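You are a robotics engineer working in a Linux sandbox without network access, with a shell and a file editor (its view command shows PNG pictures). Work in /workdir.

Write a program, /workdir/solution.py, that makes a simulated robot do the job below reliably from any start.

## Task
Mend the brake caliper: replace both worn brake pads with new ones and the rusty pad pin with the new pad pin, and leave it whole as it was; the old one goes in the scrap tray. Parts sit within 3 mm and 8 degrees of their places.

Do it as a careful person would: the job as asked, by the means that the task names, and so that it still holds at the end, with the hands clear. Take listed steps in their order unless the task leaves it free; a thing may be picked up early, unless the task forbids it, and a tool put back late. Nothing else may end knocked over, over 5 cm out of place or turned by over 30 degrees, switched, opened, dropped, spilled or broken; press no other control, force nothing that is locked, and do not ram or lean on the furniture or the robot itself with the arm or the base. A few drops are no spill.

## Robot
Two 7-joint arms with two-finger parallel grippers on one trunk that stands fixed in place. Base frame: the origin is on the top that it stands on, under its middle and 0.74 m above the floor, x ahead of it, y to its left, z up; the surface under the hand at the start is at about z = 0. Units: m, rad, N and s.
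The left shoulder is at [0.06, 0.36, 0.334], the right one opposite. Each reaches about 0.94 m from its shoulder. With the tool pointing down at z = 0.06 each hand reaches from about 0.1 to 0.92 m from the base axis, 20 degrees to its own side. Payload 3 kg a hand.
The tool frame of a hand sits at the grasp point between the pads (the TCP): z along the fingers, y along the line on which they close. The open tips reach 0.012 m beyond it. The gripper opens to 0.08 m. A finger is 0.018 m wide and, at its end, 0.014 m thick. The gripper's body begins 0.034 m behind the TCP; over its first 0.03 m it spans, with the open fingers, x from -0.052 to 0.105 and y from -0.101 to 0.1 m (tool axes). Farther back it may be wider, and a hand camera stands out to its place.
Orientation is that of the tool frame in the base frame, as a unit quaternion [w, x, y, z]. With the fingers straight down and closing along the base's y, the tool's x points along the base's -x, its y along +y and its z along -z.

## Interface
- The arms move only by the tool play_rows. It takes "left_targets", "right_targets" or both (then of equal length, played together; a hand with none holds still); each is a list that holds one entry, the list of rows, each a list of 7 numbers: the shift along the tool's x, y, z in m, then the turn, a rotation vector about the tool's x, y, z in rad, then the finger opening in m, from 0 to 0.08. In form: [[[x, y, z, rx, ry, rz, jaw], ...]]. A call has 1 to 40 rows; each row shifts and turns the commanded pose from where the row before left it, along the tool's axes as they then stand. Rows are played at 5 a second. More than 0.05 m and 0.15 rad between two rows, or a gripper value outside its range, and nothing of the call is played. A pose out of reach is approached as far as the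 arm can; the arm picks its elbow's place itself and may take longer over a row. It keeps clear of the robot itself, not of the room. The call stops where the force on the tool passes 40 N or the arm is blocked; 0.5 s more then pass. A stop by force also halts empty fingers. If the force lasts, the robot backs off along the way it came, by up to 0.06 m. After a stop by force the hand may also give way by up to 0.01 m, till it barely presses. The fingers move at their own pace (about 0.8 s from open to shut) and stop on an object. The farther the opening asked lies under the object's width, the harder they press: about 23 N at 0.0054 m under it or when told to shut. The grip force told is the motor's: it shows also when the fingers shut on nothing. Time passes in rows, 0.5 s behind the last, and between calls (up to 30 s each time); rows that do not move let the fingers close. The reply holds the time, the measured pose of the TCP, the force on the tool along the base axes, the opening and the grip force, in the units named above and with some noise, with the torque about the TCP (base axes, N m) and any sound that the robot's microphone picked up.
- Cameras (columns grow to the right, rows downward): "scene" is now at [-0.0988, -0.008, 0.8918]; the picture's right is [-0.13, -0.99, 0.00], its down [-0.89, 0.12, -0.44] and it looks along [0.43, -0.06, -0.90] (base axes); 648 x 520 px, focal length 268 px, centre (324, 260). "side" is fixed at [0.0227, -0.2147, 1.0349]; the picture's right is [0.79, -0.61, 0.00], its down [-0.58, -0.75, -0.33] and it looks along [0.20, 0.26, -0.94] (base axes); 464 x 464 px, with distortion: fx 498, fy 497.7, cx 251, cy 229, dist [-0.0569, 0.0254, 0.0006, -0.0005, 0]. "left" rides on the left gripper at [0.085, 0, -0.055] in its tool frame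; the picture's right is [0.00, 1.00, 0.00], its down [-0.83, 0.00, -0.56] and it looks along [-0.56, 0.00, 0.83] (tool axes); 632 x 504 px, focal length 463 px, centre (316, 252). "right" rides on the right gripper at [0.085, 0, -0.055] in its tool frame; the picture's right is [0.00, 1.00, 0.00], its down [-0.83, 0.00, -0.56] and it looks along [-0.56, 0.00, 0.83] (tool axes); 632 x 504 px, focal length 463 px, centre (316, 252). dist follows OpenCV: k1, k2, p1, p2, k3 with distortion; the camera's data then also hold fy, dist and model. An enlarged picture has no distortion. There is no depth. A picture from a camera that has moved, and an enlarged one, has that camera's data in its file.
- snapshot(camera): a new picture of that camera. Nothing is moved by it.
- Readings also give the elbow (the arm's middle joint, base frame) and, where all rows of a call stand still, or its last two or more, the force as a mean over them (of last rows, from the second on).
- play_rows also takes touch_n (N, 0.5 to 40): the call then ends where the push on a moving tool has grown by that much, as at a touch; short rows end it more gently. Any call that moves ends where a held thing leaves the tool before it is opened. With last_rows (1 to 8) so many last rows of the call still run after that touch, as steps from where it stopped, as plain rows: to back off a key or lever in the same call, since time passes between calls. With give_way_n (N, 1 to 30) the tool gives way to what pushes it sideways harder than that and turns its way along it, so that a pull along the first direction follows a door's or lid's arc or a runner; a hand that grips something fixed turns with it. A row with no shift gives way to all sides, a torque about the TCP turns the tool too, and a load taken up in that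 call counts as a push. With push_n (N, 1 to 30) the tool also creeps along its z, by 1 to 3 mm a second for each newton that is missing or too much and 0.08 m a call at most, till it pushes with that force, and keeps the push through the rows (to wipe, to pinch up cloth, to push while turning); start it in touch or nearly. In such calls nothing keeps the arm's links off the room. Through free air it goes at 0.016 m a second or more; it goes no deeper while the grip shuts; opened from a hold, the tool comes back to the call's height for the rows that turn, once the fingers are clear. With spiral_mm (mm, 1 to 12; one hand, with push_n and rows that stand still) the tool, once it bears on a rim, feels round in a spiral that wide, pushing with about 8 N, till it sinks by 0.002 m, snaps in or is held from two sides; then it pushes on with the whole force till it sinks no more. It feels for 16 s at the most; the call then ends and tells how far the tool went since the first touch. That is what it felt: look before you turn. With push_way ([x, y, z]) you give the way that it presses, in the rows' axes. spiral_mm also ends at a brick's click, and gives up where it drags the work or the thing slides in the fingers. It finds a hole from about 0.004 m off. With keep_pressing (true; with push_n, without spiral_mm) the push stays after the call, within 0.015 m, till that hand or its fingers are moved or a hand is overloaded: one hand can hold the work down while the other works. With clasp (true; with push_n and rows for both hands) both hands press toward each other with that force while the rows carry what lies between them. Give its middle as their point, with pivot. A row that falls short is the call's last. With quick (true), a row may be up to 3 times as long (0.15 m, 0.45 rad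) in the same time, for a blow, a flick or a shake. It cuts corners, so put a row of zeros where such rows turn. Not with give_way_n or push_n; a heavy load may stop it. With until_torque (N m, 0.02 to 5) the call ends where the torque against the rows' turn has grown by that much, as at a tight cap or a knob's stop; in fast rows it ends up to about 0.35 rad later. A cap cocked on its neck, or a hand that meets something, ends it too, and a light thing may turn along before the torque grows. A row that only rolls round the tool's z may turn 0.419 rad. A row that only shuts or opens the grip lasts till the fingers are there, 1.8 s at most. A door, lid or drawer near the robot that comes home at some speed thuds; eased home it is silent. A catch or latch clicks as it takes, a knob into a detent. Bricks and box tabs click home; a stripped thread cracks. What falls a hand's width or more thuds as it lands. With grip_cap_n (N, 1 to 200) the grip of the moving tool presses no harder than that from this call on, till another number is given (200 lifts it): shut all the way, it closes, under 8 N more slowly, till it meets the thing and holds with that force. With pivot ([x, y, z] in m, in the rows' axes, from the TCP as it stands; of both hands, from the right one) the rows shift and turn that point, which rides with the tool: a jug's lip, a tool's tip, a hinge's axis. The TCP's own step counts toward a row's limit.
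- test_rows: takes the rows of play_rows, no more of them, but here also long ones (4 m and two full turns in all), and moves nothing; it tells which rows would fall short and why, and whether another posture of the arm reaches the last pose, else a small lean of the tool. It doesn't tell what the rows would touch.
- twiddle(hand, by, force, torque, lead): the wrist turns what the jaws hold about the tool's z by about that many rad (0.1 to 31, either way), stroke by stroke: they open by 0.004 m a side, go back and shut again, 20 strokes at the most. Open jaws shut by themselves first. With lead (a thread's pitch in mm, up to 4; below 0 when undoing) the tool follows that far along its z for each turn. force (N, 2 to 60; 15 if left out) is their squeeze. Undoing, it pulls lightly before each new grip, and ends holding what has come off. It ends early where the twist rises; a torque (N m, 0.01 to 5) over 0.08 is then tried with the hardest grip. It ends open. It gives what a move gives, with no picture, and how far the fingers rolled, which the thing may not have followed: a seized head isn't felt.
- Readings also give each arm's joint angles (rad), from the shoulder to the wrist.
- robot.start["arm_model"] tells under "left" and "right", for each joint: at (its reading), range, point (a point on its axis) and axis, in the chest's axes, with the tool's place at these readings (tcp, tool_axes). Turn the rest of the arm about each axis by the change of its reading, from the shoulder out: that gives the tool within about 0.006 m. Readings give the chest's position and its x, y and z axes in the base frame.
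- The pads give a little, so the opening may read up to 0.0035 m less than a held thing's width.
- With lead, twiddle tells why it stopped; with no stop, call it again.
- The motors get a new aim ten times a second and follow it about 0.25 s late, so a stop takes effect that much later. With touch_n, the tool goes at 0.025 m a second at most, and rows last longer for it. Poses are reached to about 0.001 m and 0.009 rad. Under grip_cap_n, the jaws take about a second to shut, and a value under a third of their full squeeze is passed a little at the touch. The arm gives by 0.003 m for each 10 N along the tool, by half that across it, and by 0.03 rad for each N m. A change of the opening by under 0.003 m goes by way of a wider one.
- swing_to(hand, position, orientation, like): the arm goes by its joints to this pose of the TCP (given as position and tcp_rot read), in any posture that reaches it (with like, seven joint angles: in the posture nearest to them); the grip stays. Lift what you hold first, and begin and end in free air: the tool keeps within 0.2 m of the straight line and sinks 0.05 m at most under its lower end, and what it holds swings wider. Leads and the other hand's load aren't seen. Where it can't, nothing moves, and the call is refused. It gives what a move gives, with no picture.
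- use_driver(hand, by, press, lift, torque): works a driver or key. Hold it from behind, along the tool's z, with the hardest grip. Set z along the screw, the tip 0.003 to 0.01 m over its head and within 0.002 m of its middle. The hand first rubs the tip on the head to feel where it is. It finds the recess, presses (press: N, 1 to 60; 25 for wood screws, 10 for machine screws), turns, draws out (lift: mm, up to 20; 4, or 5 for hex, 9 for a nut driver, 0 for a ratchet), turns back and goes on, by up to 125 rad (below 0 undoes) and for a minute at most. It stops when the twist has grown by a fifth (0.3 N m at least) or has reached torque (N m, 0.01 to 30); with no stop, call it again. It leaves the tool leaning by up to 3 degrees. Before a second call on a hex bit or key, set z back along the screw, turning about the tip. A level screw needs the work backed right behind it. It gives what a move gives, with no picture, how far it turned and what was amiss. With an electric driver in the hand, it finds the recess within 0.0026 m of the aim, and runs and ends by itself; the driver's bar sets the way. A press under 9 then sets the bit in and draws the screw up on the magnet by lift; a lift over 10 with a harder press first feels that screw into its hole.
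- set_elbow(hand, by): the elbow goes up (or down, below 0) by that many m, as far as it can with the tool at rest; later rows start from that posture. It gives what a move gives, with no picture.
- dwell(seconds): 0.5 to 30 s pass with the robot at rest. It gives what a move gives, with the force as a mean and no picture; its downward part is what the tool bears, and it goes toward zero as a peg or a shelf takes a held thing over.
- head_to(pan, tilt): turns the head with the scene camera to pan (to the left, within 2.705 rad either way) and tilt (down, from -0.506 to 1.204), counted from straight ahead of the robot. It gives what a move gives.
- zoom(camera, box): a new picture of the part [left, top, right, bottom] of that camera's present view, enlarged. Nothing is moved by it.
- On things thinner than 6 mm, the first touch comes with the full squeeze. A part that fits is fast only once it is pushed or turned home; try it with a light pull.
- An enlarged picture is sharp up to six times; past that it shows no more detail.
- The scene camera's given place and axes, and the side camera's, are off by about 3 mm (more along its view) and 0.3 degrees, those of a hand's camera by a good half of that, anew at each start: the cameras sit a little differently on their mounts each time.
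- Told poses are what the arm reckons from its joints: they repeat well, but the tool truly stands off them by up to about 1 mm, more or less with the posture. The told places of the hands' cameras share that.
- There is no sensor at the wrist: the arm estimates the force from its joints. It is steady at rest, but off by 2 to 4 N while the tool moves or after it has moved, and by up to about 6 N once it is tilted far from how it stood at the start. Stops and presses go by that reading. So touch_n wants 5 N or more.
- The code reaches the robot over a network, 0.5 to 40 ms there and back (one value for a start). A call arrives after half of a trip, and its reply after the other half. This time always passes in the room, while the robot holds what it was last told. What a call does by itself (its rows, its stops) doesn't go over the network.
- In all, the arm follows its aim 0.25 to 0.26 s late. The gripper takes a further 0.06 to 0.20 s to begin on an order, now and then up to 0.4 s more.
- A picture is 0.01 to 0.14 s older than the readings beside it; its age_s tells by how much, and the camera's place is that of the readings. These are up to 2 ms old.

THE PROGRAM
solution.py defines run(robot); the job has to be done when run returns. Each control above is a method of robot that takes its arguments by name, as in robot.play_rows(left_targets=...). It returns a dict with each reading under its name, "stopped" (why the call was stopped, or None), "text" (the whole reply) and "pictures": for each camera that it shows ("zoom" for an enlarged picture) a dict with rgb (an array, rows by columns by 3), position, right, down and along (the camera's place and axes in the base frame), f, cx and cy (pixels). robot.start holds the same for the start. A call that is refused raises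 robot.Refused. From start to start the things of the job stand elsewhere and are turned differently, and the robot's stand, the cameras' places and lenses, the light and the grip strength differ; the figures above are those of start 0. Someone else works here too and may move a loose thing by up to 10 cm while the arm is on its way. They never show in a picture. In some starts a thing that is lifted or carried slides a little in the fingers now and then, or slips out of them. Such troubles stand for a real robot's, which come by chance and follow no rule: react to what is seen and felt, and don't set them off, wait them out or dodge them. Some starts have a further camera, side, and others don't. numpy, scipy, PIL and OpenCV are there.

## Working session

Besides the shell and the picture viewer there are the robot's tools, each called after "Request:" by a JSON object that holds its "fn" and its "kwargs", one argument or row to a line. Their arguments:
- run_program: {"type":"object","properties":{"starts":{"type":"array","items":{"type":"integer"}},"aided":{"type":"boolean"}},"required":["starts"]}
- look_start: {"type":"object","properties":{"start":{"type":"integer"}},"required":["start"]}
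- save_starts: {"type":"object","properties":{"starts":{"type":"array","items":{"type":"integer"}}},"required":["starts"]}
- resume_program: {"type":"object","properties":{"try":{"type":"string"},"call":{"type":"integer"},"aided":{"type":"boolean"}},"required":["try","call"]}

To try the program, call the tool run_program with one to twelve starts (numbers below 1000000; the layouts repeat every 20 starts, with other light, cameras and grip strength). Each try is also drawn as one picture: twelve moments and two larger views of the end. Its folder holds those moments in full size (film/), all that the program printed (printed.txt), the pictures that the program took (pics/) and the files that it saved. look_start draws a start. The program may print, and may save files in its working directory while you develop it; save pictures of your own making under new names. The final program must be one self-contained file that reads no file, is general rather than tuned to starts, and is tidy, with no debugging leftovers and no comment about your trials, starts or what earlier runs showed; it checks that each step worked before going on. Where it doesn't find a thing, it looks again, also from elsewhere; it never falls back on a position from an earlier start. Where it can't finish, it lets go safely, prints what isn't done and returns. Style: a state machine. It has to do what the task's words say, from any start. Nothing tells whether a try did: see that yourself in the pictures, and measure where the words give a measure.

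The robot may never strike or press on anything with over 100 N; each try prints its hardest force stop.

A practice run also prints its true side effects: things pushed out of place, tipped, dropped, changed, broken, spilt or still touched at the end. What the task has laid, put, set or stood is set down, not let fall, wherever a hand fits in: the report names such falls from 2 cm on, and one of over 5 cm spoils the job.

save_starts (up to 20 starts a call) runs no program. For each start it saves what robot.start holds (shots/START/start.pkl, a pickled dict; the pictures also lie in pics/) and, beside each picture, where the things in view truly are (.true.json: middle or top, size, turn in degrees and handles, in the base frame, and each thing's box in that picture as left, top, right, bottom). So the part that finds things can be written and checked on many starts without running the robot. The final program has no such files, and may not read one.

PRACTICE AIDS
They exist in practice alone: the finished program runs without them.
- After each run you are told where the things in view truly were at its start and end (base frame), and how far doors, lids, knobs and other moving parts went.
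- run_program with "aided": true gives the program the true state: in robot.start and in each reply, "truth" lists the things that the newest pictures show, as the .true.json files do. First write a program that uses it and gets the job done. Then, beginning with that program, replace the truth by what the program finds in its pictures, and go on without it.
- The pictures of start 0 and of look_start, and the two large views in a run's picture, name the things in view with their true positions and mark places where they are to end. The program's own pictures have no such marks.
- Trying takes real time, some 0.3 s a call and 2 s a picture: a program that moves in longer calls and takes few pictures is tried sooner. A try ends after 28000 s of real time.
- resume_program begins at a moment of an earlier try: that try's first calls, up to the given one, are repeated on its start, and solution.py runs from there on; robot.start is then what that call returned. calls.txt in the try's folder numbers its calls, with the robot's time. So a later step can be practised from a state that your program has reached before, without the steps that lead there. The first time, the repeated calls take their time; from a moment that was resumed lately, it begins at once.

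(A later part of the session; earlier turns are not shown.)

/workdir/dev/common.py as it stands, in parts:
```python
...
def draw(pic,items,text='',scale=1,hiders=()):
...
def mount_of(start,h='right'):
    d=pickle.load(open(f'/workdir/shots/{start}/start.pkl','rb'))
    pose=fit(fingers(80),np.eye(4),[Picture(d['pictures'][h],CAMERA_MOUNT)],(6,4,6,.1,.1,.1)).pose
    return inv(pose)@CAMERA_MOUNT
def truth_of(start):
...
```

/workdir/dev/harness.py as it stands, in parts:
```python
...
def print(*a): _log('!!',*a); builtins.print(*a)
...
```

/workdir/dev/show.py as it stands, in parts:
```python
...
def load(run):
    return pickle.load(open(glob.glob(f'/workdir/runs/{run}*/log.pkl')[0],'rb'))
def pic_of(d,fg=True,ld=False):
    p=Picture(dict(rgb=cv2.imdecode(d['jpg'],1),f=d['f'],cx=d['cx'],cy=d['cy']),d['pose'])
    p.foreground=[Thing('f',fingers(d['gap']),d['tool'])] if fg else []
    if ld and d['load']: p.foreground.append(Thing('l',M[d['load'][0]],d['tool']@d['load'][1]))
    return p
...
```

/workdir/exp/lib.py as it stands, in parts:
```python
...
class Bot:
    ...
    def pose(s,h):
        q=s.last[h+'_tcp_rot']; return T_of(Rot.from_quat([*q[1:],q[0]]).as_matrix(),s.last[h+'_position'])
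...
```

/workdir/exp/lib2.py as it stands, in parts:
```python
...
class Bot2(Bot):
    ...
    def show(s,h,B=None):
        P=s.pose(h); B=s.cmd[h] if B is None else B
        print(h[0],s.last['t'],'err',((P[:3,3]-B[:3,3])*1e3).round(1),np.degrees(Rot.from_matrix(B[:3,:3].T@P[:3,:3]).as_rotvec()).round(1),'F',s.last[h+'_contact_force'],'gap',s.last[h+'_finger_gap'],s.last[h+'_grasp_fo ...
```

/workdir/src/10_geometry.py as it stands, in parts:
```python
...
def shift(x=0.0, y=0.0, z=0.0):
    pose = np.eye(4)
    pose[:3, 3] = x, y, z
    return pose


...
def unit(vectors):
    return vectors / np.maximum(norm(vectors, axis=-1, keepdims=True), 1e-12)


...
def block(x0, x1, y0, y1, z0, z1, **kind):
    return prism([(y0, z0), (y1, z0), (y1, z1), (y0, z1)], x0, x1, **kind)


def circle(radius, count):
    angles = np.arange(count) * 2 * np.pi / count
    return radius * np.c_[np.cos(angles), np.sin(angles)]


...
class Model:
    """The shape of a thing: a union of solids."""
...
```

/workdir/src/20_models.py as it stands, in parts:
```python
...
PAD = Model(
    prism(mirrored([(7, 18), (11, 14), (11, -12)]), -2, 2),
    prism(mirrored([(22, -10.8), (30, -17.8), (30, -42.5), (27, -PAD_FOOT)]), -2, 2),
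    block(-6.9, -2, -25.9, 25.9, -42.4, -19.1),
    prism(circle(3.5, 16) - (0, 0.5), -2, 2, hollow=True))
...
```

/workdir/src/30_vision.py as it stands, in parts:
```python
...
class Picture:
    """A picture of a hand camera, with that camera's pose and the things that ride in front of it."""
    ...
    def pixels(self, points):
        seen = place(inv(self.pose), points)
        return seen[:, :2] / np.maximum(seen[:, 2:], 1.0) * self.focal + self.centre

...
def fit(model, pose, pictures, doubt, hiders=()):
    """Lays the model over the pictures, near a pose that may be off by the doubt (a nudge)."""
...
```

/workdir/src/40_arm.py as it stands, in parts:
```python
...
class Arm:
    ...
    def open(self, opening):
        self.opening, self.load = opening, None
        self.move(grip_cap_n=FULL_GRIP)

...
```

```bash
cd /workdir; cat > dev/lg.sh <<'E'
#!/bin/sh
# lg.sh run 'from-pattern' nlines
sed -n "/$2/,\$p" /workdir/runs/$1/log.txt | head -${3:-40} | sed -e 's/np.float64//g; s/the holder of the new parts //; s/the caliper //; s/the scrap tray //; s/way \[0. 0. 1.\] //; s/grip None onward False //; s/  */ /g; s/\[ /[/g; s/{.grip_cap_n.: 200.0}/G/; s/-> //; s/ cpu 0\.[01]$//' | cut -c1-${4:-200}
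E
chmod +x dev/lg.sh; dev/lg.sh 016_start1 'APPROACH the first new' 48; echo ----; dev/lg.sh 016_start7 'FIT_PIN' 24 260
```

```text
[166s call 145] APPROACH the first new pad
 x left hand would fall short: row 8, 9, 10, 11, 12, 13, 14, 15, 16, 17, 18, 19, 20, 21 (row 8: the arm would meet the other arm; short by 0.028 m and 0.052 rad; another pos
 x left hand would fall short: row 8, 9, 10, 11, 12, 13, 14, 15, 16, 17, 18, 19, 20, 21 (row 8: the arm would meet the other arm; short by 0.028 m and 0.052 rad; another pos
 x left hand would fall short: row 8, 9, 10, 11, 12, 13, 14, 15, 16, 17, 18, 19, 20, 21 (row 8: the arm would meet the other arm; short by 0.028 m and 0.052 rad; another pos
 x left hand would fall short: row 8, 9, 10, 11, 12, 13, 14, 15, 16, 17, 18, 19, 20, 21 (row 8: the arm would meet the other arm; short by 0.028 m and 0.052 rad; another pos
 x left hand would fall short: row 8, 9, 10, 11, 12, 13, 14, 15, 16, 17, 18, 19, 20, 21 (row 8: the arm would meet the other arm; short by 0.028 m and 0.052 rad; another pos
 x left hand would fall short: row 8, 9, 10, 11, 12, 13, 14, 15, 16, 17, 18, 19, 20, 21 (row 8: the arm would meet the other arm; short by 0.028 m and 0.052 rad; another pos
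 x left hand would fall short: row 8, 9, 10, 11, 12, 13, 14, 15, 16, 17, 18, 19, 20, 21, 22 (row 8: the arm would meet the other arm; short by 0.034 m and 0.035 rad; another
 x left hand would fall short: row 8, 9, 10, 11, 12, 13, 14, 15, 16, 17, 18, 19, 20, 21, 22 (row 8: the arm would meet the other arm; short by 0.034 m and 0.035 rad; another
 x left hand would fall short: row 8, 9, 10, 11, 12, 13, 14, 15, 16, 17, 18, 19, 20, 21, 22 (row 8: the arm would meet the other arm; short by 0.034 m and 0.035 rad; another
 x left hand would fall short: row 8, 9, 10, 11, 12, 13, 14, 15, 16, 17, 18, 19, 20, 21, 22 (row 8: the arm would meet the other arm; short by 0.034 m and 0.035 rad; another
 x left hand would fall short: row 8 (row 8: the arm would meet the other arm; short by 0.028 m and 0.052 rad; another posture of the arm reaches the last pose)
 x left hand would fall short: row 10, 11, 12, 13, 14, 15, 16, 17 (row 10: the arm would meet the other arm; short by 0.03 m and 0.262 rad; another posture of the arm reache
 x left hand would fall short: row 8, 9, 10, 11, 12, 13, 14, 15, 16, 17, 18, 19, 20, 21, 22 (row 8: the arm would meet the other arm; short by 0.034 m and 0.035 rad; another
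 x left hand would fall short: row 8 (row 8: the arm would meet the other arm; short by 0.028 m and 0.052 rad; another posture of the arm reaches the last pose)
 x left hand would fall short: row 8, 9, 10, 11, 12, 13, 14, 15, 16, 17, 18, 19, 20, 21, 22 (row 8: the arm would meet the other arm; short by 0.034 m and 0.035 rad; another
 x left hand would fall short: row 10, 11, 12, 13, 14, 15, 16, 17 (row 10: the arm would meet the other arm; short by 0.03 m and 0.262 rad; another posture of the arm reache
 x left hand would fall short: row 8 (row 8: the arm would meet the other arm; short by 0.028 m and 0.052 rad; another posture of the arm reaches the last pose)
 x left hand would fall short: row 8 (row 8: the arm would meet the other arm; short by 0.028 m and 0.052 rad; another posture of the arm reaches the last pose)
 x left hand would fall short: row 10, 11, 12, 13, 14, 15, 16, 17 (row 10: the arm would meet the other arm; short by 0.03 m and 0.262 rad; another posture of the arm reache
 x left hand would fall short: row 10, 11, 12, 13, 14, 15, 16, 17 (row 10: the arm would meet the other arm; short by 0.03 m and 0.262 rad; another posture of the arm reache
 x left hand would fall short: row 8 (row 8: the arm would meet the other arm; short by 0.028 m and 0.052 rad; another posture of the arm reaches the last pose)
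 x left hand would fall short: row 10, 11, 12, 13, 14, 15, 16, 17 (row 10: the arm would meet the other arm; short by 0.03 m and 0.262 rad; another posture of the arm reache
 x left hand would fall short: row 8 (row 8: the arm would meet the other arm; short by 0.028 m and 0.052 rad; another posture of the arm reaches the last pose)
 x left hand would fall short: row 10, 11, 12, 13, 14, 15, 16, 17 (row 10: the arm would meet the other arm; short by 0.03 m and 0.262 rad; another posture of the arm reache
 x left hand would fall short: row 8, 10, 11, 12, 13, 14 (row 8: the arm would meet the other arm; short by 0.034 m and 0.035 rad; no clear posture reaches the last pose fro
 x left hand would fall short: row 10, 11, 12, 13, 14, 15, 16, 17 (row 10: the arm would meet the other arm; short by 0.031 m and 0.279 rad; no clear posture reaches the las
 x left hand would fall short: row 8, 10, 11, 12, 13, 14 (row 8: the arm would meet the other arm; short by 0.034 m and 0.035 rad; no clear posture reaches the last pose fro
 plan left cost 12.0+0.0 at [185.1 -206.9 76.8] head 19 slant 0 roll -39 grip (4, 5, False) onward False tests 28 cpu 1.5
 confirm HOLDER True w 0.63 m 0.65 v 0.79 pic [41] d [-2.5 1.4 -0.8 0. -0.1 -0. ] at [153.1 -186. 0.3]
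 confirm the first new pad PAD True w 0.68 m 0.68 v 1.00 pic [42] d [-0. 0.2 1.6 -0.2 -0.1 -0.2] at [185.8 -204. 57.8]
[176s call 179] GRASP the first new pad
 l 179.7 {'touch_n': 12.0} p [185.3 -204. 76.5] F [1.2 -1. 0.9] gap 15.7 0.1 []
 l 180.6 G p [185.3 -203.9 76.5] F [1.2 -0.8 1. ] gap 3.6 36.3 []
[181s call 182] DRAW_OUT the first new pad
 see_load [0.2 0. -18.8 0.2 -0.3 -90.2] PAD True w 0.76 m 0.77 v 0.95 pic [43] d [-0.2 -0.5 0.4 0.2 -0.1 0. ] at [185. -203.6 280.6]
[186s call 186] FIT_PAD the first new pad
 no plan; tests 0
[186s call 186] SET_ASIDE the first new pad
 plan left cost 12.5+0.0 at [465.9 59.7 57.1] head 90 slant 30 roll 62 tests 1 cpu 0.9
 l 197.7 {'touch_n': 12.0} p [467.2 60. 58.4] F [1. -0.9 3.2] gap 3.6 36.3 []
 l 198.8 G p [467.3 60. 57.5] F [0.4 -1.2 1.2] gap 11.8 0.0 []
[202s call 194] SEARCH the first new pad
 x left hand would fall short: row 10 (row 10: the arm would meet the other arm; short by 0.009 m and 0.035 rad; no clear posture reaches the last pose from here; it does wi
 x left hand would fall short: row 10, 11, 12 (row 10: the arm would meet the other arm; short by 0.01 m and 0.017 rad; no clear posture reaches the last pose from here)
 plan left cost 2.9+0.0 at [179.9 -201. 310.2] head -179 slant 27 roll 111 tests 3
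 hunt_fixture HOLDER True w 0.64 m 0.64 v 1.00 pic [45] d [-0. 0. -0. -0. -0. 0.] at [153.1 -185.3 0.2] cpu 0.5
 plan left cost 2.2+0.0 at [368.8 84.6 306.8] head 177 slant 31 roll 73 tests 1
----
[247s call 217] FIT_PIN the new pin
 plan left cost 0.0+0.0 at [277.4 -122.8 189.5] head 75 slant 0 roll 6 tests 1
 see_load [10.3 0. -6.7 -0.2 -0. -180. ] PIN True w 0.76 m 0.78 v 0.85 pic [58] d [-0.1 -0. 0. -0. -0. 0.1] at [279.1 -113.4 232.9]
 confirm CALIPER True w 0.51 m 0.53 v 0.78 pic [59] d [0.1 -0.2 -0.7 0. 0. 0.2] at [285.9 -90.3 182.1]
 see_load [10.3 0. -6.7 -0.2 0. -180. ] PIN True w 0.77 m 0.78 v 0.85 pic [60] d [-0. 0. 0. 0. -0. 0.] at [266.9 -161.8 181.7]
 l 257.0 {'touch_n': 10} p [266.6 -161.6 189.2] F [1.9 -3.3 0.6] gap 10.7 21.0 []
 l 259.5 {'touch_n': 15} p [271.7 -141.1 189.8] F [1.1 -10.8 -1. ] gap 10.7 21.2 []
 l 261.6 {'touch_n': 15} p [273.8 -133.5 190. ] F [0.7 -11.3 -1.4] gap 10.7 20.9 []
 l 265.3 {'touch_n': 26.0} p [277.5 -120.4 189.8] F [0.4 -11.8 -0.9] gap 10.7 21.3 ['heard: snap']
 l 267.1 G p [277.5 -120.5 189.7] F [2.2 -3.1 0. ] gap 15.9 0.0 []
 l 268.3 {} p [277. -120.1 192.8] F [1.6 -1.8 -0.2] gap 15.9 0.3 ['stopped in row 3 (left hand): the force on the tool passed its limit at 40 N (the readings are from after the stop); the commanded pose is now the mea']
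!! FIT_PIN, the new pin: the left arm was stopped: stopped in row 3 (left hand): the force on the tool passed its limit at 40 N (the readings are from after the stop); the commanded pose is now the measured one
[268s call 233] INSPECT the new pin
 l 269.1 {} p [276.4 -120.1 194.5] F [0.6 -1.8 -0.3] gap 15.9 0.0 ['stopped in row 2 (left hand): the force on the tool passed its limit at 40 N (the readings are from after the stop); the commanded pose is now the mea']
!! INSPECT, the new pin: the left arm was stopped: stopped in row 2 (left hand): the force on the tool passed its limit at 40 N (the readings are from after the stop); the commanded pose is now the measured one
[269s call 234] LEAVE the new pin
!! Done: the new pads and the new pin are in the caliper, the old ones in the scrap tray.
```

View /workdir/runs/016_start1/film.png

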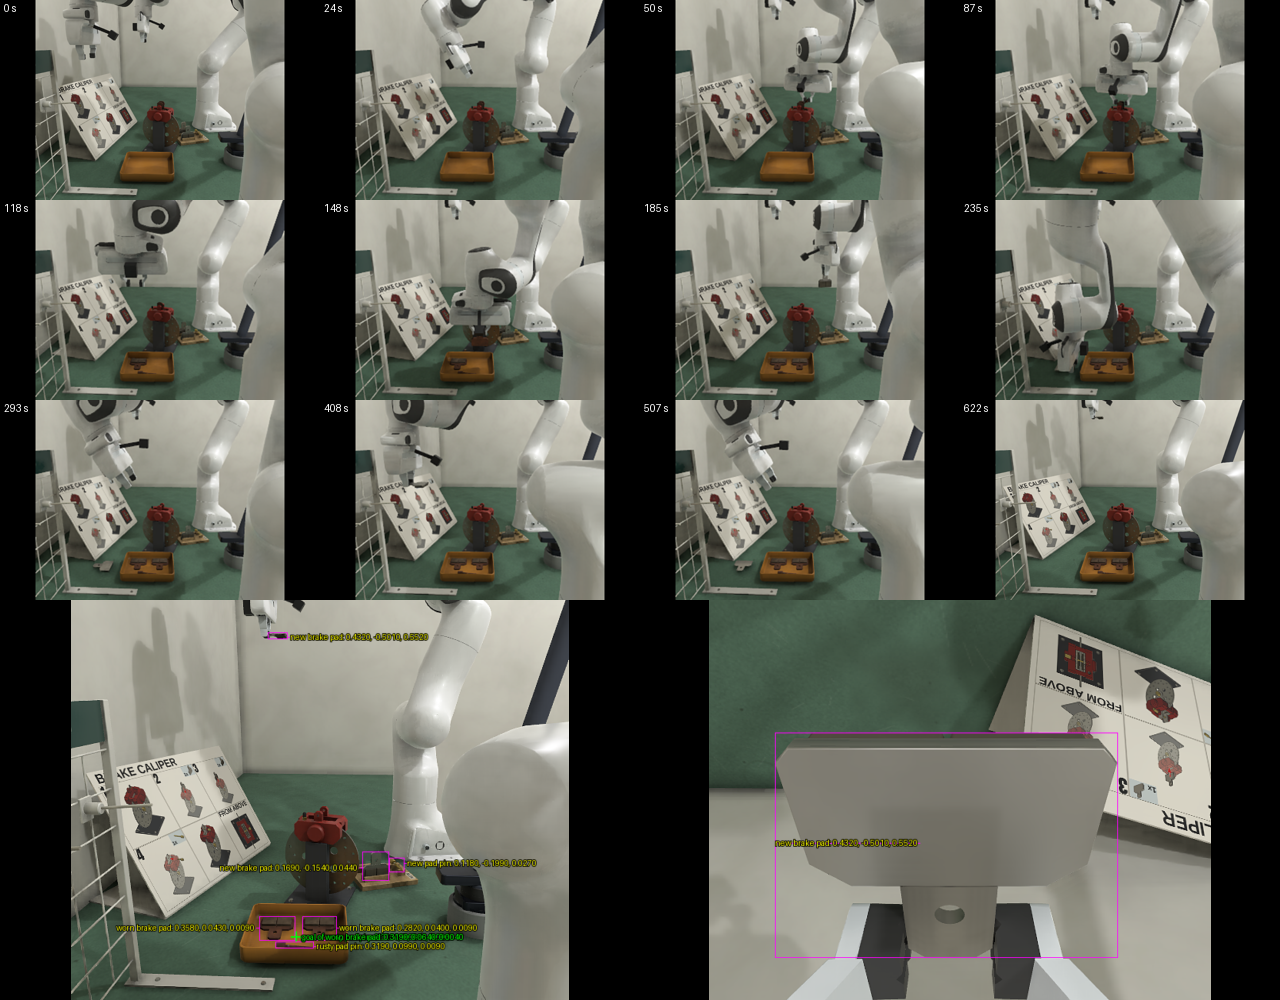

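```bash
cd /workdir && dev/lg.sh 016_start1 'call 194' 400 170 | grep -v "hunt_fixture\|^ x \|plan .*at .*tests 1$" | head -42; echo ---; dev/lg.sh 016_start11 'APPROACH the new pin' 400 220| awk '!/^ x/ || (n++<3)' | head -6; echo ---;  dev/lg.sh 016_start0 'slipped' 400 190 | grep "find_part\|hunt_part\|^!!\|^\[\|reach" | head -42
```

```text
[202s call 194] SEARCH the first new pad
 plan left cost 2.9+0.0 at [179.9 -201. 310.2] head -179 slant 27 roll 111 tests 3
 hunt_part the first new pad PAD True w 0.23 m 0.23 v 1.00 pic [52] d [1. -0.4 0.1 0.1 -1.6 0.5] at [538.3 -85.7 17.4] cpu 1.6
 find_part the first new pad true [[466, 60, 5], [169, -154, 44]] PAD True w 0.59 m 0.59 v 1.00 pic [49, 53] d [-2.3 0.1 -0.5 0. -0.1 0.1] at [452. 60.1 4.8] cpu 1.7
[222s call 223] APPROACH the first new pad
 confirm the first new pad PAD True w 0.83 m 0.83 v 1.00 pic [54] d [0.3 -0.6 -0.4 0.1 -0. 0.1] at [452.4 59.5 7.2]
[230s call 229] GRASP the first new pad
 l 234.8 {'touch_n': 12.0} p [441.1 59.3 12.9] F [0.3 -1.8 0.5] gap 33.6 0.1 []
 l 235.7 G p [441.1 59.3 12.8] F [0.6 -1.7 0.4] gap 21.7 35.9 []
[236s call 232] DRAW_OUT the first new pad
 see_load [11.2 -0. -5.4 -0.2 -90.1 -0.2] PAD True w 0.75 m 0.75 v 1.00 pic [55] d [0.4 -0.1 0. -0.3 0. -0.1] at [452.4 58.7 294.7]
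[242s call 236] FIT_PAD the first new pad
 no plan; tests 0
[242s call 236] STAND_UP the first new pad
 plan left cost 4.5+0.0 at [471.3 60.1 55.2] head 0 slant 22 roll -53 tests 1 cpu 0.7
 l 250.3 {'touch_n': 12.0} p [437.1 61. 19.8] F [0.3 -1.7 1.5] gap 21.7 36.1 []
 l 251.6 {'grip_cap_n': 3.0} p [437. 61. 19.8] F [-0.1 -1.5 0.6] gap 22.0 4.8 []
 l 255.7 G p [472.4 60.9 55.9] F [0.8 -1.4 -0.2] gap 21.7 34.9 []
[256s call 244] DRAW_OUT the first new pad
 see_load [2.4 -0. -13.3 -0.2 6. 0. ] PAD False w 0.26 m 0.27 v 0.74 pic [56] d [-5.1 0.2 1.8 2.6 19.1 -1.2] at [473.9 59.8 289.2]
[261s call 248] FIT_PAD the first new pad
 no plan; tests 0
[261s call 248] SET_ASIDE the first new pad
 plan left cost 4.4+0.0 at [505.4 59.9 22.2] head 180 slant 20 roll 68 tests 1 cpu 0.7
 l 276.3 {'touch_n': 12.0} p [467.2 59.6 56.3] F [1. -1.8 -0.5] gap 21.7 35.1 []
 l 277.5 {'grip_cap_n': 6.0} p [467.3 59.6 55.8] F [1.4 -1.9 -0.5] gap 21.8 8.2 []
 l 281.4 G p [506.4 59.7 23.1] F [0.6 -1.3 -0.7] gap 30.0 0.0 []
[285s call 259] SEARCH the first new pad
 hunt_part the first new pad PAD True w 0.28 m 0.28 v 1.00 pic [65] d [0.6 0.5 -0.1 -0.2 0.9 -5.8] at [468.9 81.2 11.2] cpu 1.8
 find_part the first new pad true [[479, 60, 5], [169, -154, 44]] PAD True w 0.53 m 0.53 v 1.00 pic [62, 66] d [0.6 0. 0.2 -0.2 -0.8 -1.2] at [493. 60.5 7.3] cpu 1.9
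[304s call 286] APPROACH the first new pad
 confirm the first new pad PAD True w 0.81 m 0.81 v 1.00 pic [67] d [-0.1 0.5 -0.9 0.3 0.5 -0.8] at [492. 60.1 7. ]
[312s call 292] GRASP the first new pad
 l 316.1 {'touch_n': 12.0} p [502.9 59.6 13.4] F [1.2 -0.8 0.2] gap 34.2 0.1 []
 l 317.2 G p [502.7 60.1 13.3] F [1.3 -0.7 -0.4] gap 21.7 36.2 []
[317s call 295] DRAW_OUT the first new pad
 see_load [11.2 0.1 -6.1 0.6 -89.9 -0. ] PAD True w 0.70 m 0.70 v 1.00 pic [68] d [0.5 0. -0.6 0.6 0.2 -0. ] at [491.9 59.3 294. ]
[323s call 299] FIT_PAD the first new pad
 no plan; tests 0
[323s call 299] STAND_UP the first new pad
 plan left cost 4.5+0.0 at [471.1 59.8 55.9] head 0 slant 22 roll -53 tests 1 cpu 0.7
 l 336.2 {'touch_n': 12.0} p [435.6 59.4 20.4] F [0.6 -1.3 2.4] gap 21.7 36.2 []
---
[291s call 289] APPROACH the new pin
 no plan; tests 0 cpu 26.5
!! APPROACH, the new pin: no hand has room for it
[292s call 290] APPROACH the new pin
 no plan; tests 0 cpu 25.6
!! APPROACH, the new pin: no hand has room for it
---
!! DRAW_OUT, the second worn pad: it slipped out of the fingers
[157s call 133] SEARCH the second worn pad
 x right hand would fall short: row 8, 9, 10 (row 8: the arm would meet the other arm; short by 0.005 m and 0.0 rad; no clear posture reaches the last pose from here; it doe
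 hunt_part the second worn pad PAD True w 0.39 m 0.54 v 0.24 pic [41] d [0.7 0.2 -0.1 0. -10.1 1.6] at [216.3 -32. 17.1] cpu 1.8
 find_part the second worn pad true [[220, 155, 9], [237, -33, 168]] PAD True w 0.56 m 0.56 v 1.00 pic [38, 42] d [0. -0.6 -4.3 -0.1 -0.1 -0. ] at [236.9 -31.8 178.5] cpu 1.9
[178s call 162] APPROACH the second worn pad
[183s call 169] GRASP the second worn pad
[188s call 172] DRAW_OUT the second worn pad
[193s call 176] SCRAP the second worn pad
 x right hand would fall short: row 7 (row 7: the arm would meet the other arm; short by 0.044 m and 0.087 rad; no clear posture reaches the last pose from here; it does wit
 x right hand would fall short: row 7 (row 7: the arm would meet the other arm; short by 0.034 m and 0.07 rad; no clear posture reaches the last pose from here)
 x right hand would fall short: row 1, 2, 3, 4, 5, 6, 7, 8, 9, 10, 11, 12, 13 (row 1: the arm would meet the other arm; short by 0.01 m and 0.122 rad; no clear posture reach
 x right hand would fall short: row 1, 2, 3 (row 1: the arm would meet the other arm; short by 0.018 m and 0.07 rad; another posture of the arm reaches the last pose)
 x right hand would fall short: row 1, 2, 3, 4, 5, 6, 7, 8, 9 (row 1: the arm would meet the other arm; short by 0.023 m and 0.087 rad; another posture of the arm reaches th
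 x right hand would fall short: row 1, 2, 3, 4, 5, 6, 7, 8, 9, 10 (row 1: the arm would meet the other arm; short by 0.016 m and 0.087 rad; another posture of the arm reache
 x right hand would fall short: row 1, 2, 3, 4, 5, 6, 7, 8, 9 (row 1: the arm would meet the other arm; short by 0.022 m and 0.105 rad; another posture of the arm reaches th
 x right hand would fall short: row 1, 2, 3, 4, 5, 6, 7, 8, 9, 10 (row 1: the arm would meet the other arm; short by 0.025 m and 0.209 rad; another posture of the arm reache
 x right hand would fall short: row 1, 2, 3, 4, 5, 6, 7, 8, 9, 10 (row 1: the arm would meet the other arm; short by 0.026 m and 0.175 rad; another posture of the arm reache
 x right hand would fall short: row 1, 2, 3, 4, 5, 6, 7, 8, 9, 10 (row 1: the arm would meet the other arm; short by 0.01 m and 0.052 rad; another posture of the arm reaches
 x right hand would fall short: row 1, 2, 3, 4, 5, 6, 7, 8, 9, 10 (row 1: the arm would meet the other arm; short by 0.026 m and 0.209 rad; another posture of the arm reache
[219s call 257] APPROACH the second worn pad
[226s call 267] GRASP the second worn pad
[230s call 270] DRAW_OUT the second worn pad
!! DRAW_OUT, the second worn pad: it slipped out of the fingers
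[232s call 271] SEARCH the second worn pad
 hunt_part the second worn pad PAD True w 0.20 m 0.20 v 0.84 pic [63] d [-1.9 0.5 -2.7 3.3 -1. 5.4] at [137.2 81.1 11.9] cpu 1.7
 hunt_part the second worn pad PAD True w 0.41 m 0.41 v 1.00 pic [69] d [0. -0.5 -0.2 -3.4 0.3 -5.3] at [137.9 82.3 19.1] cpu 5.6
 find_part the second worn pad true [[220, 155, 9], [146, 143, 36]] PAD False w 0.22 m 0.22 v 1.00 pic [66, 70] d [-3.4 -0. 2.6 0.2 -1.2 -0.5] at [127.1 145.2 16.7] cpu 7.4
 hunt_part the second worn pad PAD True w 0.22 m 0.23 v 0.76 pic [75] d [0.1 -0. -0.2 -0.7 4. -11.8] at [218.6 -51.5 185.8] cpu 1.8
 hunt_part the second worn pad PAD True w 0.40 m 0.40 v 0.93 pic [80] d [1.8 0.2 0.1 0.9 -0.1 -0.1] at [126.1 70.2 55.8] cpu 6.3
 x right hand would fall short: row 1, 2, 3, 4, 5, 6 (row 1: the arm would meet the other arm; short by 0.012 m and 0.052 rad; no clear posture reaches the last pose from he
 find_part the second worn pad true [[220, 155, 9], [146, 143, 36]] PAD False w 0.19 m 0.19 v 1.00 pic [79, 81] d [-0. -2.3 2.1 0.1 0.1 0.2] at [125.2 83.1 58.5] cpu 8.3
 x right hand would fall short: row 2, 3, 4, 5, 6, 7, 8, 9, 10, 11, 12, 13 (row 2: the arm would meet the other arm; short by 0.005 m and 0.14 rad; no clear posture reaches 
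 x right hand would fall short: row 2, 3, 4, 5, 6, 7, 8, 9, 10 (row 2: the arm would meet the other arm; short by 0.01 m and 0.122 rad; no clear posture reaches the last pos
 r 279.7 {} p [142.9 138.1 476. ] F [-2.5 0.6 -0.8] gap 80.1 0.0 ['right hand out of reach, approached as far as the arm can: row 3 (row 3: the arm would meet the other arm; short by 0.041 m
!! SEARCH, the second worn pad: the right arm came to its limit
[280s call 331] SEARCH the second worn pad
 x right hand would fall short: row 8, 9, 10 (row 8: the arm would meet the other arm; short by 0.004 m and 0.0 rad; no clear posture reaches the last pose from here; it doe
 hunt_part the second worn pad PAD True w 0.29 m 0.29 v 0.89 pic [90] d [-1.1 0. -0.4 1.1 1.6 -8.4] at [222.1 168.5 16.5] cpu 1.6
 hunt_part the second worn pad PAD True w 0.45 m 0.45 v 1.00 pic [92] d [0.5 -0. 0.4 -0. 1.7 0.3] at [127.4 145.3 20.7] cpu 5.9
 find_part the second worn pad true [[220, 155, 9], [146, 143, 36]] PAD False w 0.20 m 0.20 v 1.00 pic [92, 96] d [-1.7 -0. 1.5 0.2 -0.3 -0.9] at [127.3 145.1 18.4] cpu 7.7
 hunt_part the second worn pad PAD True w 0.22 m 0.23 v 0.77 pic [101] d [-1.4 0.7 -1. -1.1 0.9 3.3] at [218.7 170.7 14.4] cpu 1.9
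```

```bash
cd /workdir && python3 dev/show.py 016_start1 55 56 56r && cp dev/out.png dev/o1.png && python3 dev/show.py 016_start0 66 92 96 && python3 -c "
import cv2,numpy as np
a=cv2.imread('dev/o1.png');b=cv2.imread('dev/out.png')
t=[a[:504,:632],a[:504,632:],a[504:,:632],b[:504,:632],b[:504,632:],b[504:,:632]]
cv2.imwrite('dev/out.png',cv2.resize(np.vstack([np.hstack(t[:3]),np.hstack(t[3:])]),None,fx=.72,fy=.72,interpolation=cv2.INTER_AREA))"; dev/lg.sh 016_start0 'call 176' 40 190 | grep -v "^ x" | head -18
```

```text
[193s call 176] SCRAP the second worn pad
 plan right cost 2.1+0.0 at [230.6 176. 316.6] head -152 slant 23 roll -84 tests 3
 hunt_fixture TRAY True w 0.75 m 0.76 v 0.92 pic [47] d [0. 0.1 0.3 -0. -0. 0. ] at [185.5 123.6 0.1] cpu 0.4
 see_load [-1.3 0. -15.6 0.7 0.3 180. ] PAD True w 0.49 m 0.49 v 0.98 pic [48] d [0. 0. -0. -0. 0.1 0.3] at [226.1 172.6 301.5]
```

View /workdir/dev/out.png

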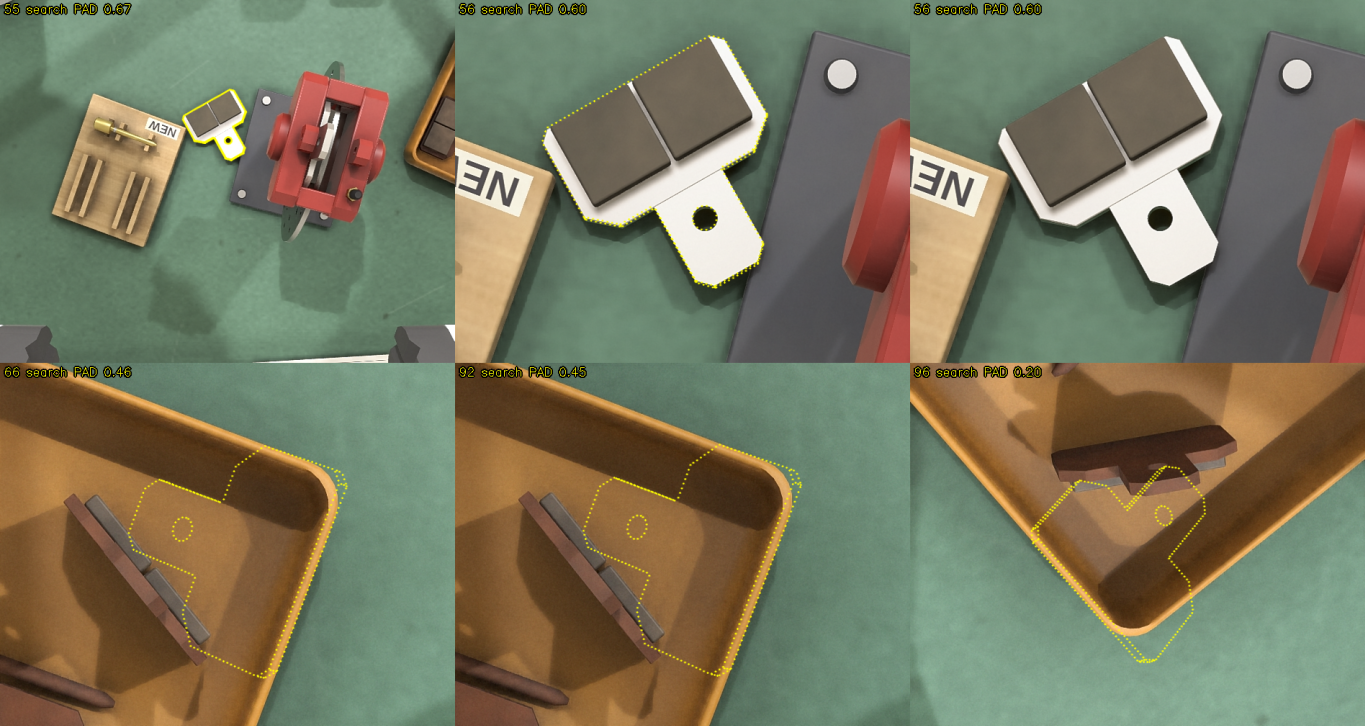

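```bash
cd /workdir && sed -i "s#glob.glob(f'/workdir/runs/{run}\*/log.pkl')\[0\]#sorted(glob.glob(f'/workdir/runs/{run}*/log.pkl'),key=len)[0]#" dev/show.py && python3 - <<'E'
exec(open('/workdir/dev/show.py').read().split("if __name__")[0])
P,F=load('016_start1')
t=P[4]['truth']; t=t if isinstance(t,list) else t['things']
print({x['name']:x['size'] for x in t})
ims=[draw(pic_of(P[i]),[(PAD,max([f for f in F if i in f[1]],key=lambda f:f[6])[3])],str(i)) for i in (56,69)]
for s in (0,1,3,8):
    d=pickle.load(open(f'shots/{s}/start.pkl','rb'))
    ims.append(cv2.resize(cv2.cvtColor(d['pictures']['scene']['rgb'],cv2.COLOR_RGB2BGR)[:400,70:570],(632,504)))
cv2.imwrite('dev/out.png',cv2.resize(np.vstack([np.hstack(ims[:3]),np.hstack(ims[3:])]),None,fx=.78,fy=.78,interpolation=cv2.INTER_AREA))
E
```

```text
{'new brake pad': [0.009, 0.06, 0.063], 'new pad pin': [0.012, 0.012, 0.063], 'worn brake pad': [0.009, 0.06, 0.063], 'rusty pad pin': [0.012, 0.012, 0.063], 'scrap tray': [0.132, 0.162]}
```

View /workdir/dev/out.png

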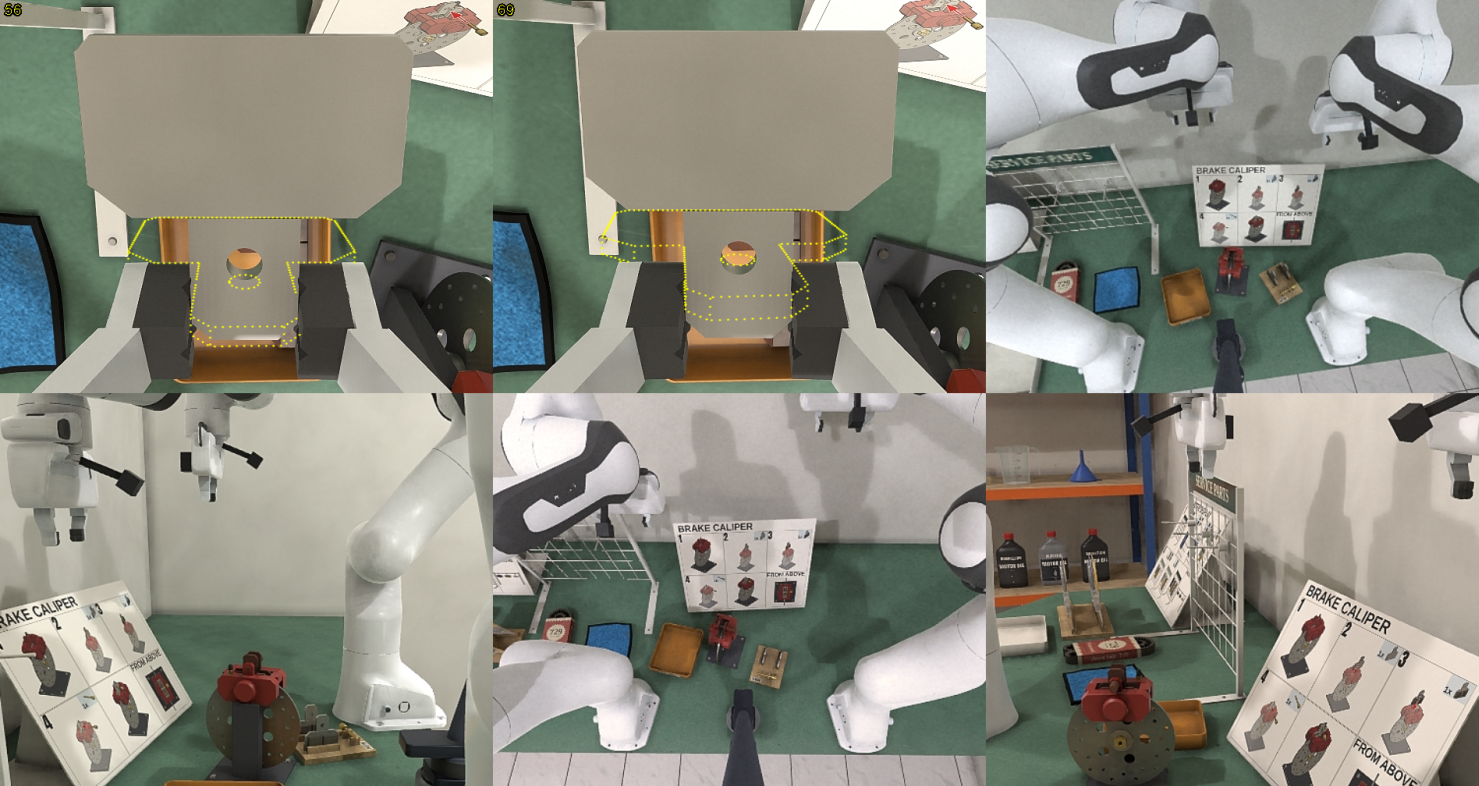

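```bash
cd /workdir && python3 - <<'E'
exec(open('/workdir/dev/show.py').read().split("if __name__")[0])
ims=[]
for s in (0,1,2,4,5,7,9,11,13,14,17,18):
    P,F=load(f"{'008' if s<10 else '009'}_start{s}")
    d=[d for d in P if d['pose'][2,3]>650 and d['f']<520 and abs(d['pose'][1,3])<100][0]; p=pic_of(d)
    c=truth_of(s)['caliper'][:3,3]
    im=draw(p,[],str(s))
    for x in range(-100,601,100):
        for y in range(-500,501,100):
            u,v=p.pixels(np.array([[c[0]+x,c[1]+y,0.]]))[0]
            cv2.circle(im,(int(u),int(v)),4 if (x,y)==(300,300) else 2,(0,0,255) if x%300==0 and y%300==0 else (0,255,255),-1)
    if p.pose[0,1]>0: im=cv2.rotate(im,cv2.ROTATE_180)
    ims.append(cv2.resize(im,(380,303),interpolation=cv2.INTER_AREA))
cv2.imwrite('dev/out.png',np.vstack([np.hstack(ims[k:k+4]) for k in (0,4,8)]))
E
```

```text
Traceback (most recent call last):
  File "<stdin>", line 4, in <module>
ValueError: too many values to unpack (expected 2)
```

View /workdir/dev/out.png

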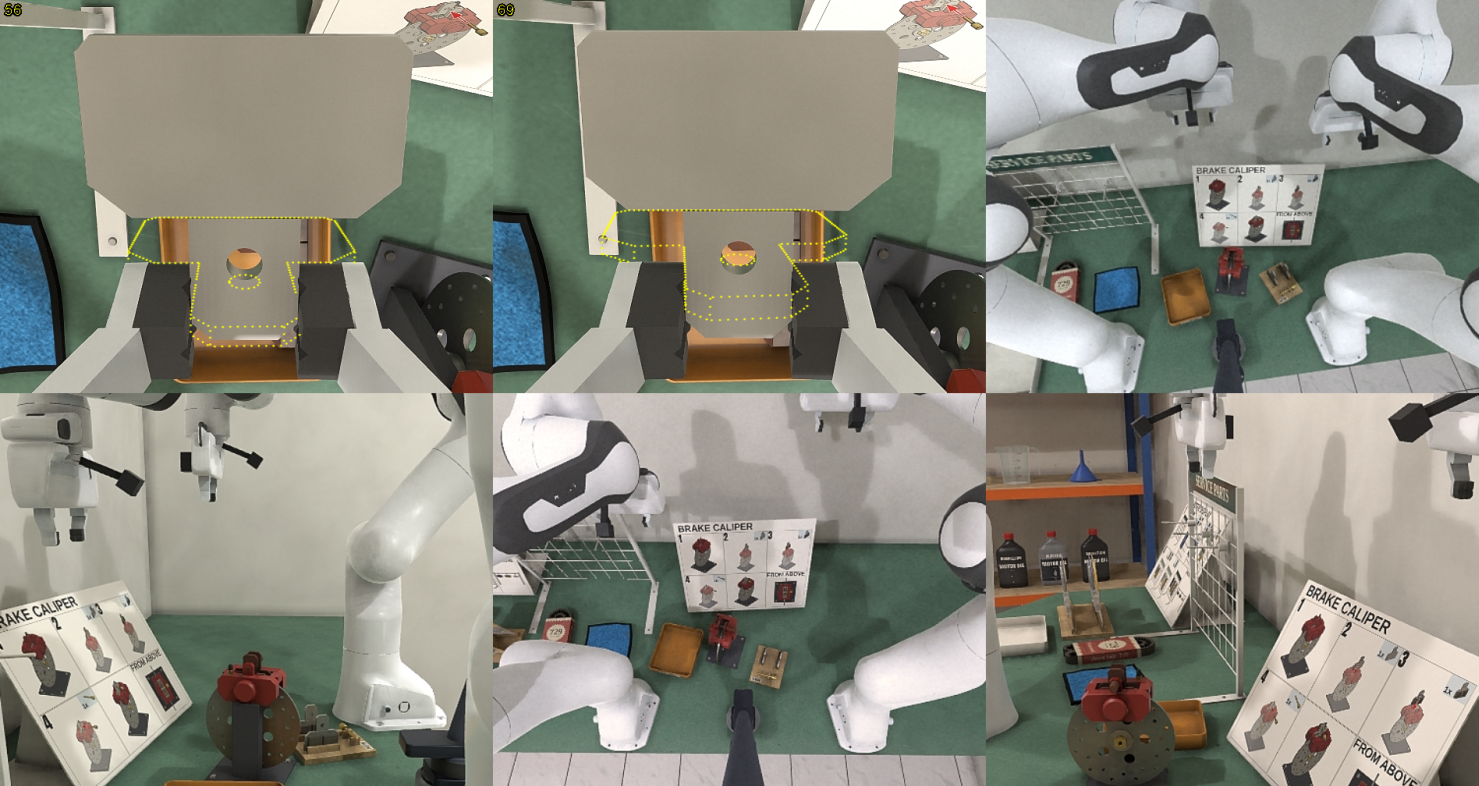

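```bash
cd /workdir && python3 - <<'E'
exec(open('/workdir/dev/show.py').read().split("if __name__")[0])
ims=[]
for s in (0,1,2,4,5,7,9,11,13,14,17,18):
    P=load(f"{'008' if s<10 else '009'}_start{s}")
    if s==0: print([(k,type(v).__name__) for k,v in P[0].items()],[(d['tag'],round(d['f']),d['pose'][:3,3].round()) for d in P][:8])
    d=max([d for d in P if d['f']<560 and abs(d['pose'][1,3])<150],key=lambda d:d['pose'][2,3])
    p=Picture(dict(rgb=d['rgb'] if 'rgb' in d else cv2.imdecode(d['jpg'],1),f=d['f'],cx=d['cx'],cy=d['cy']),d['pose'])
    c=truth_of(s)['caliper'][:3,3]
    im=draw(p,[],str(s))
    for x in range(-100,601,100):
        for y in range(-500,501,100):
            u,v=p.pixels(np.array([[c[0]+x,c[1]+y,0.]]))[0]
            cv2.circle(im,(int(u),int(v)),5 if (x,y)==(300,300) else 3,(0,0,255) if x%300==0 and y%300==0 else (0,255,255),-1)
    ims.append(cv2.resize(im,(380,303),interpolation=cv2.INTER_AREA))
cv2.imwrite('dev/out.png',np.vstack([np.hstack(ims[k:k+4]) for k in (0,4,8)])); print('ok')
E
```

```text
[('rgb', 'ndarray'), ('f', 'float'), ('cx', 'float64'), ('cy', 'float64'), ('pose', 'ndarray'), ('tool', 'ndarray'), ('gap', 'float'), ('tag', 'str'), ('truth', 'list')] [('wide', 463, array([269.,  -1., 620.])), ('worn brake pad', 1262, array([269.,  -1., 620.])), ('new brake pad', 1112, array([269.,  -1., 620.])), ('scrap tray', 1107, array([269.,  -1., 620.])), ('wide', 463, array([380.,   0., 720.]))]
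ok
```

View /workdir/dev/out.png

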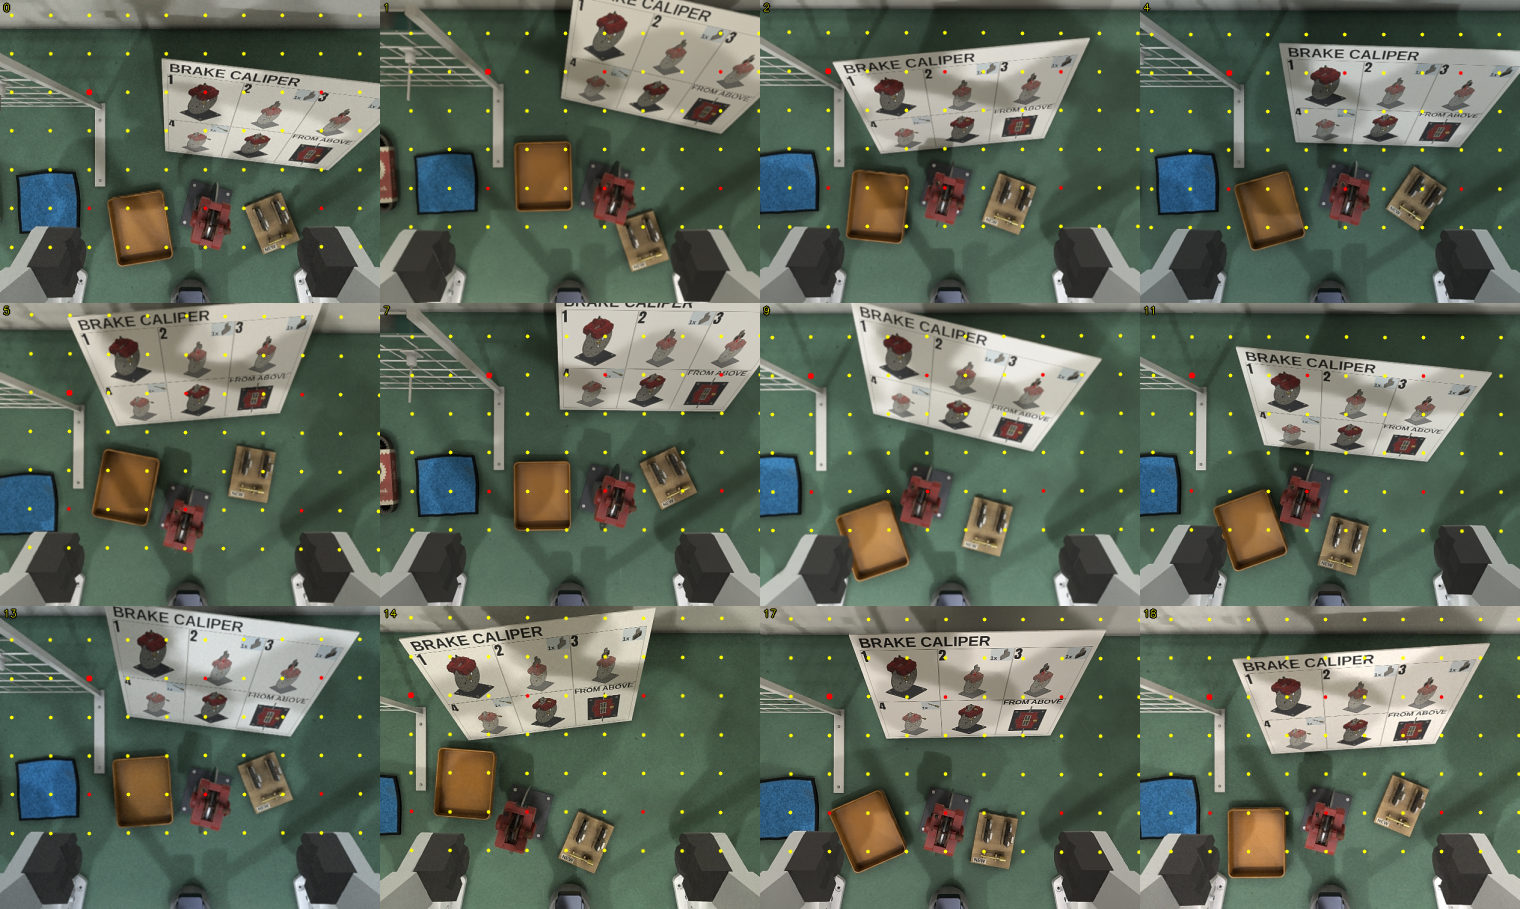

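```bash
cd /workdir && python3 - <<'E'
exec(open('/workdir/dev/show.py').read().split("if __name__")[0])
def ray(s,u,v):
    c=pickle.load(open(f'shots/{s}/start.pkl','rb'))['pictures']['scene']
    return np.array(c['position'])*1000, unit(np.array(c['along'])+np.array(c['right'])*(u-c['cx'])/c['f']+np.array(c['down'])*(v-c['cy'])/c['f'])
def px(X,Y,ox,oy): return 70+(X-ox)/0.78*500/632,(Y-oy)/0.78*400/504
for name,s,(X,Y),o in (('corner',1,(150,612),(0,393)),('edge',1,(340,618),(0,393)),('postfoot8',8,(1243,697),(986,393)),('shelf8',8,(1050,605),(986,393))):
    e,d=ray(s,*px(X,Y,*o)); print(name,(e-d*e[2]/d[2]).round(),truth_of(s)['caliper'][:3,3])
e,d=ray(8,*px(1240,487,986,393)); print('top',e+d*(335-e[1])/d[1])
e,d=ray(8,*px(1162,522,986,393)); print('hook',[(e+d*(y-e[1])/d[1]).round() for y in (400,450)])
RACK=lambda w,t,h,L,fw: Model(block(-L,10,-fw,fw,0,4),block(-t,t,-w,w,4,h))
for s in (1,7,0,13,4):
    P=load(f"{'008' if s<10 else '009'}_start{s}")
    ps=[Picture(dict(rgb=d['rgb'],f=d['f'],cx=d['cx'],cy=d['cy']),d['tool']@mount_of(s)) for d in P if d['tag']=='wide']
    c=truth_of(s)['caliper'][:3,3]
    r=sorted(((fit(RACK(w,t,h,L,fw),shift(c[0]+260,c[1]+275),ps,(8,8,.5,.1,.1,1)),w,t,h,L,fw) for w in (6,8,10) for t in (6,8,10) for h in (380,) for L in (200,208) for fw in (12.5,)),key=lambda x:-x[0].match)
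    print(s,[(round(x[0].match,2),x[1:],(x[0].pose[:2,3]-c[:2]).round()) for x in r[:2]])
E
```

```text
corner [  761. -1440.    -0.] [285.  -90.  181.4]
edge [    5. -1354.    -0.] [285.  -90.  181.4]
postfoot8 [554. 346.   0.] [285.   60.  181.4]
shelf8 [ 213. 1097.    0.] [285.   60.  181.4]
top [543.84 335.   404.63]
hook [array([417., 400., 339.]), array([425., 450., 330.])]
1 [(np.float32(0.59), (6, 6, 380, 208, 12.5), array([258., 275.])), (np.float32(0.59), (6, 6, 380, 200, 12.5), array([257., 274.]))]
7 [(np.float32(0.63), (6, 6, 380, 200, 12.5), array([258., 273.])), (np.float32(0.63), (6, 6, 380, 208, 12.5), array([258., 274.]))]
0 [(np.float32(0.65), (6, 6, 380, 208, 12.5), array([260., 273.])), (np.float32(0.64), (6, 6, 380, 200, 12.5), array([260., 272.]))]
13 [(np.float32(0.69), (6, 6, 380, 208, 12.5), array([258., 274.])), (np.float32(0.69), (6, 6, 380, 200, 12.5), array([258., 274.]))]
4 [(np.float32(0.66), (6, 6, 380, 200, 12.5), array([258., 275.])), (np.float32(0.66), (6, 6, 380, 208, 12.5), array([259., 275.]))]
```

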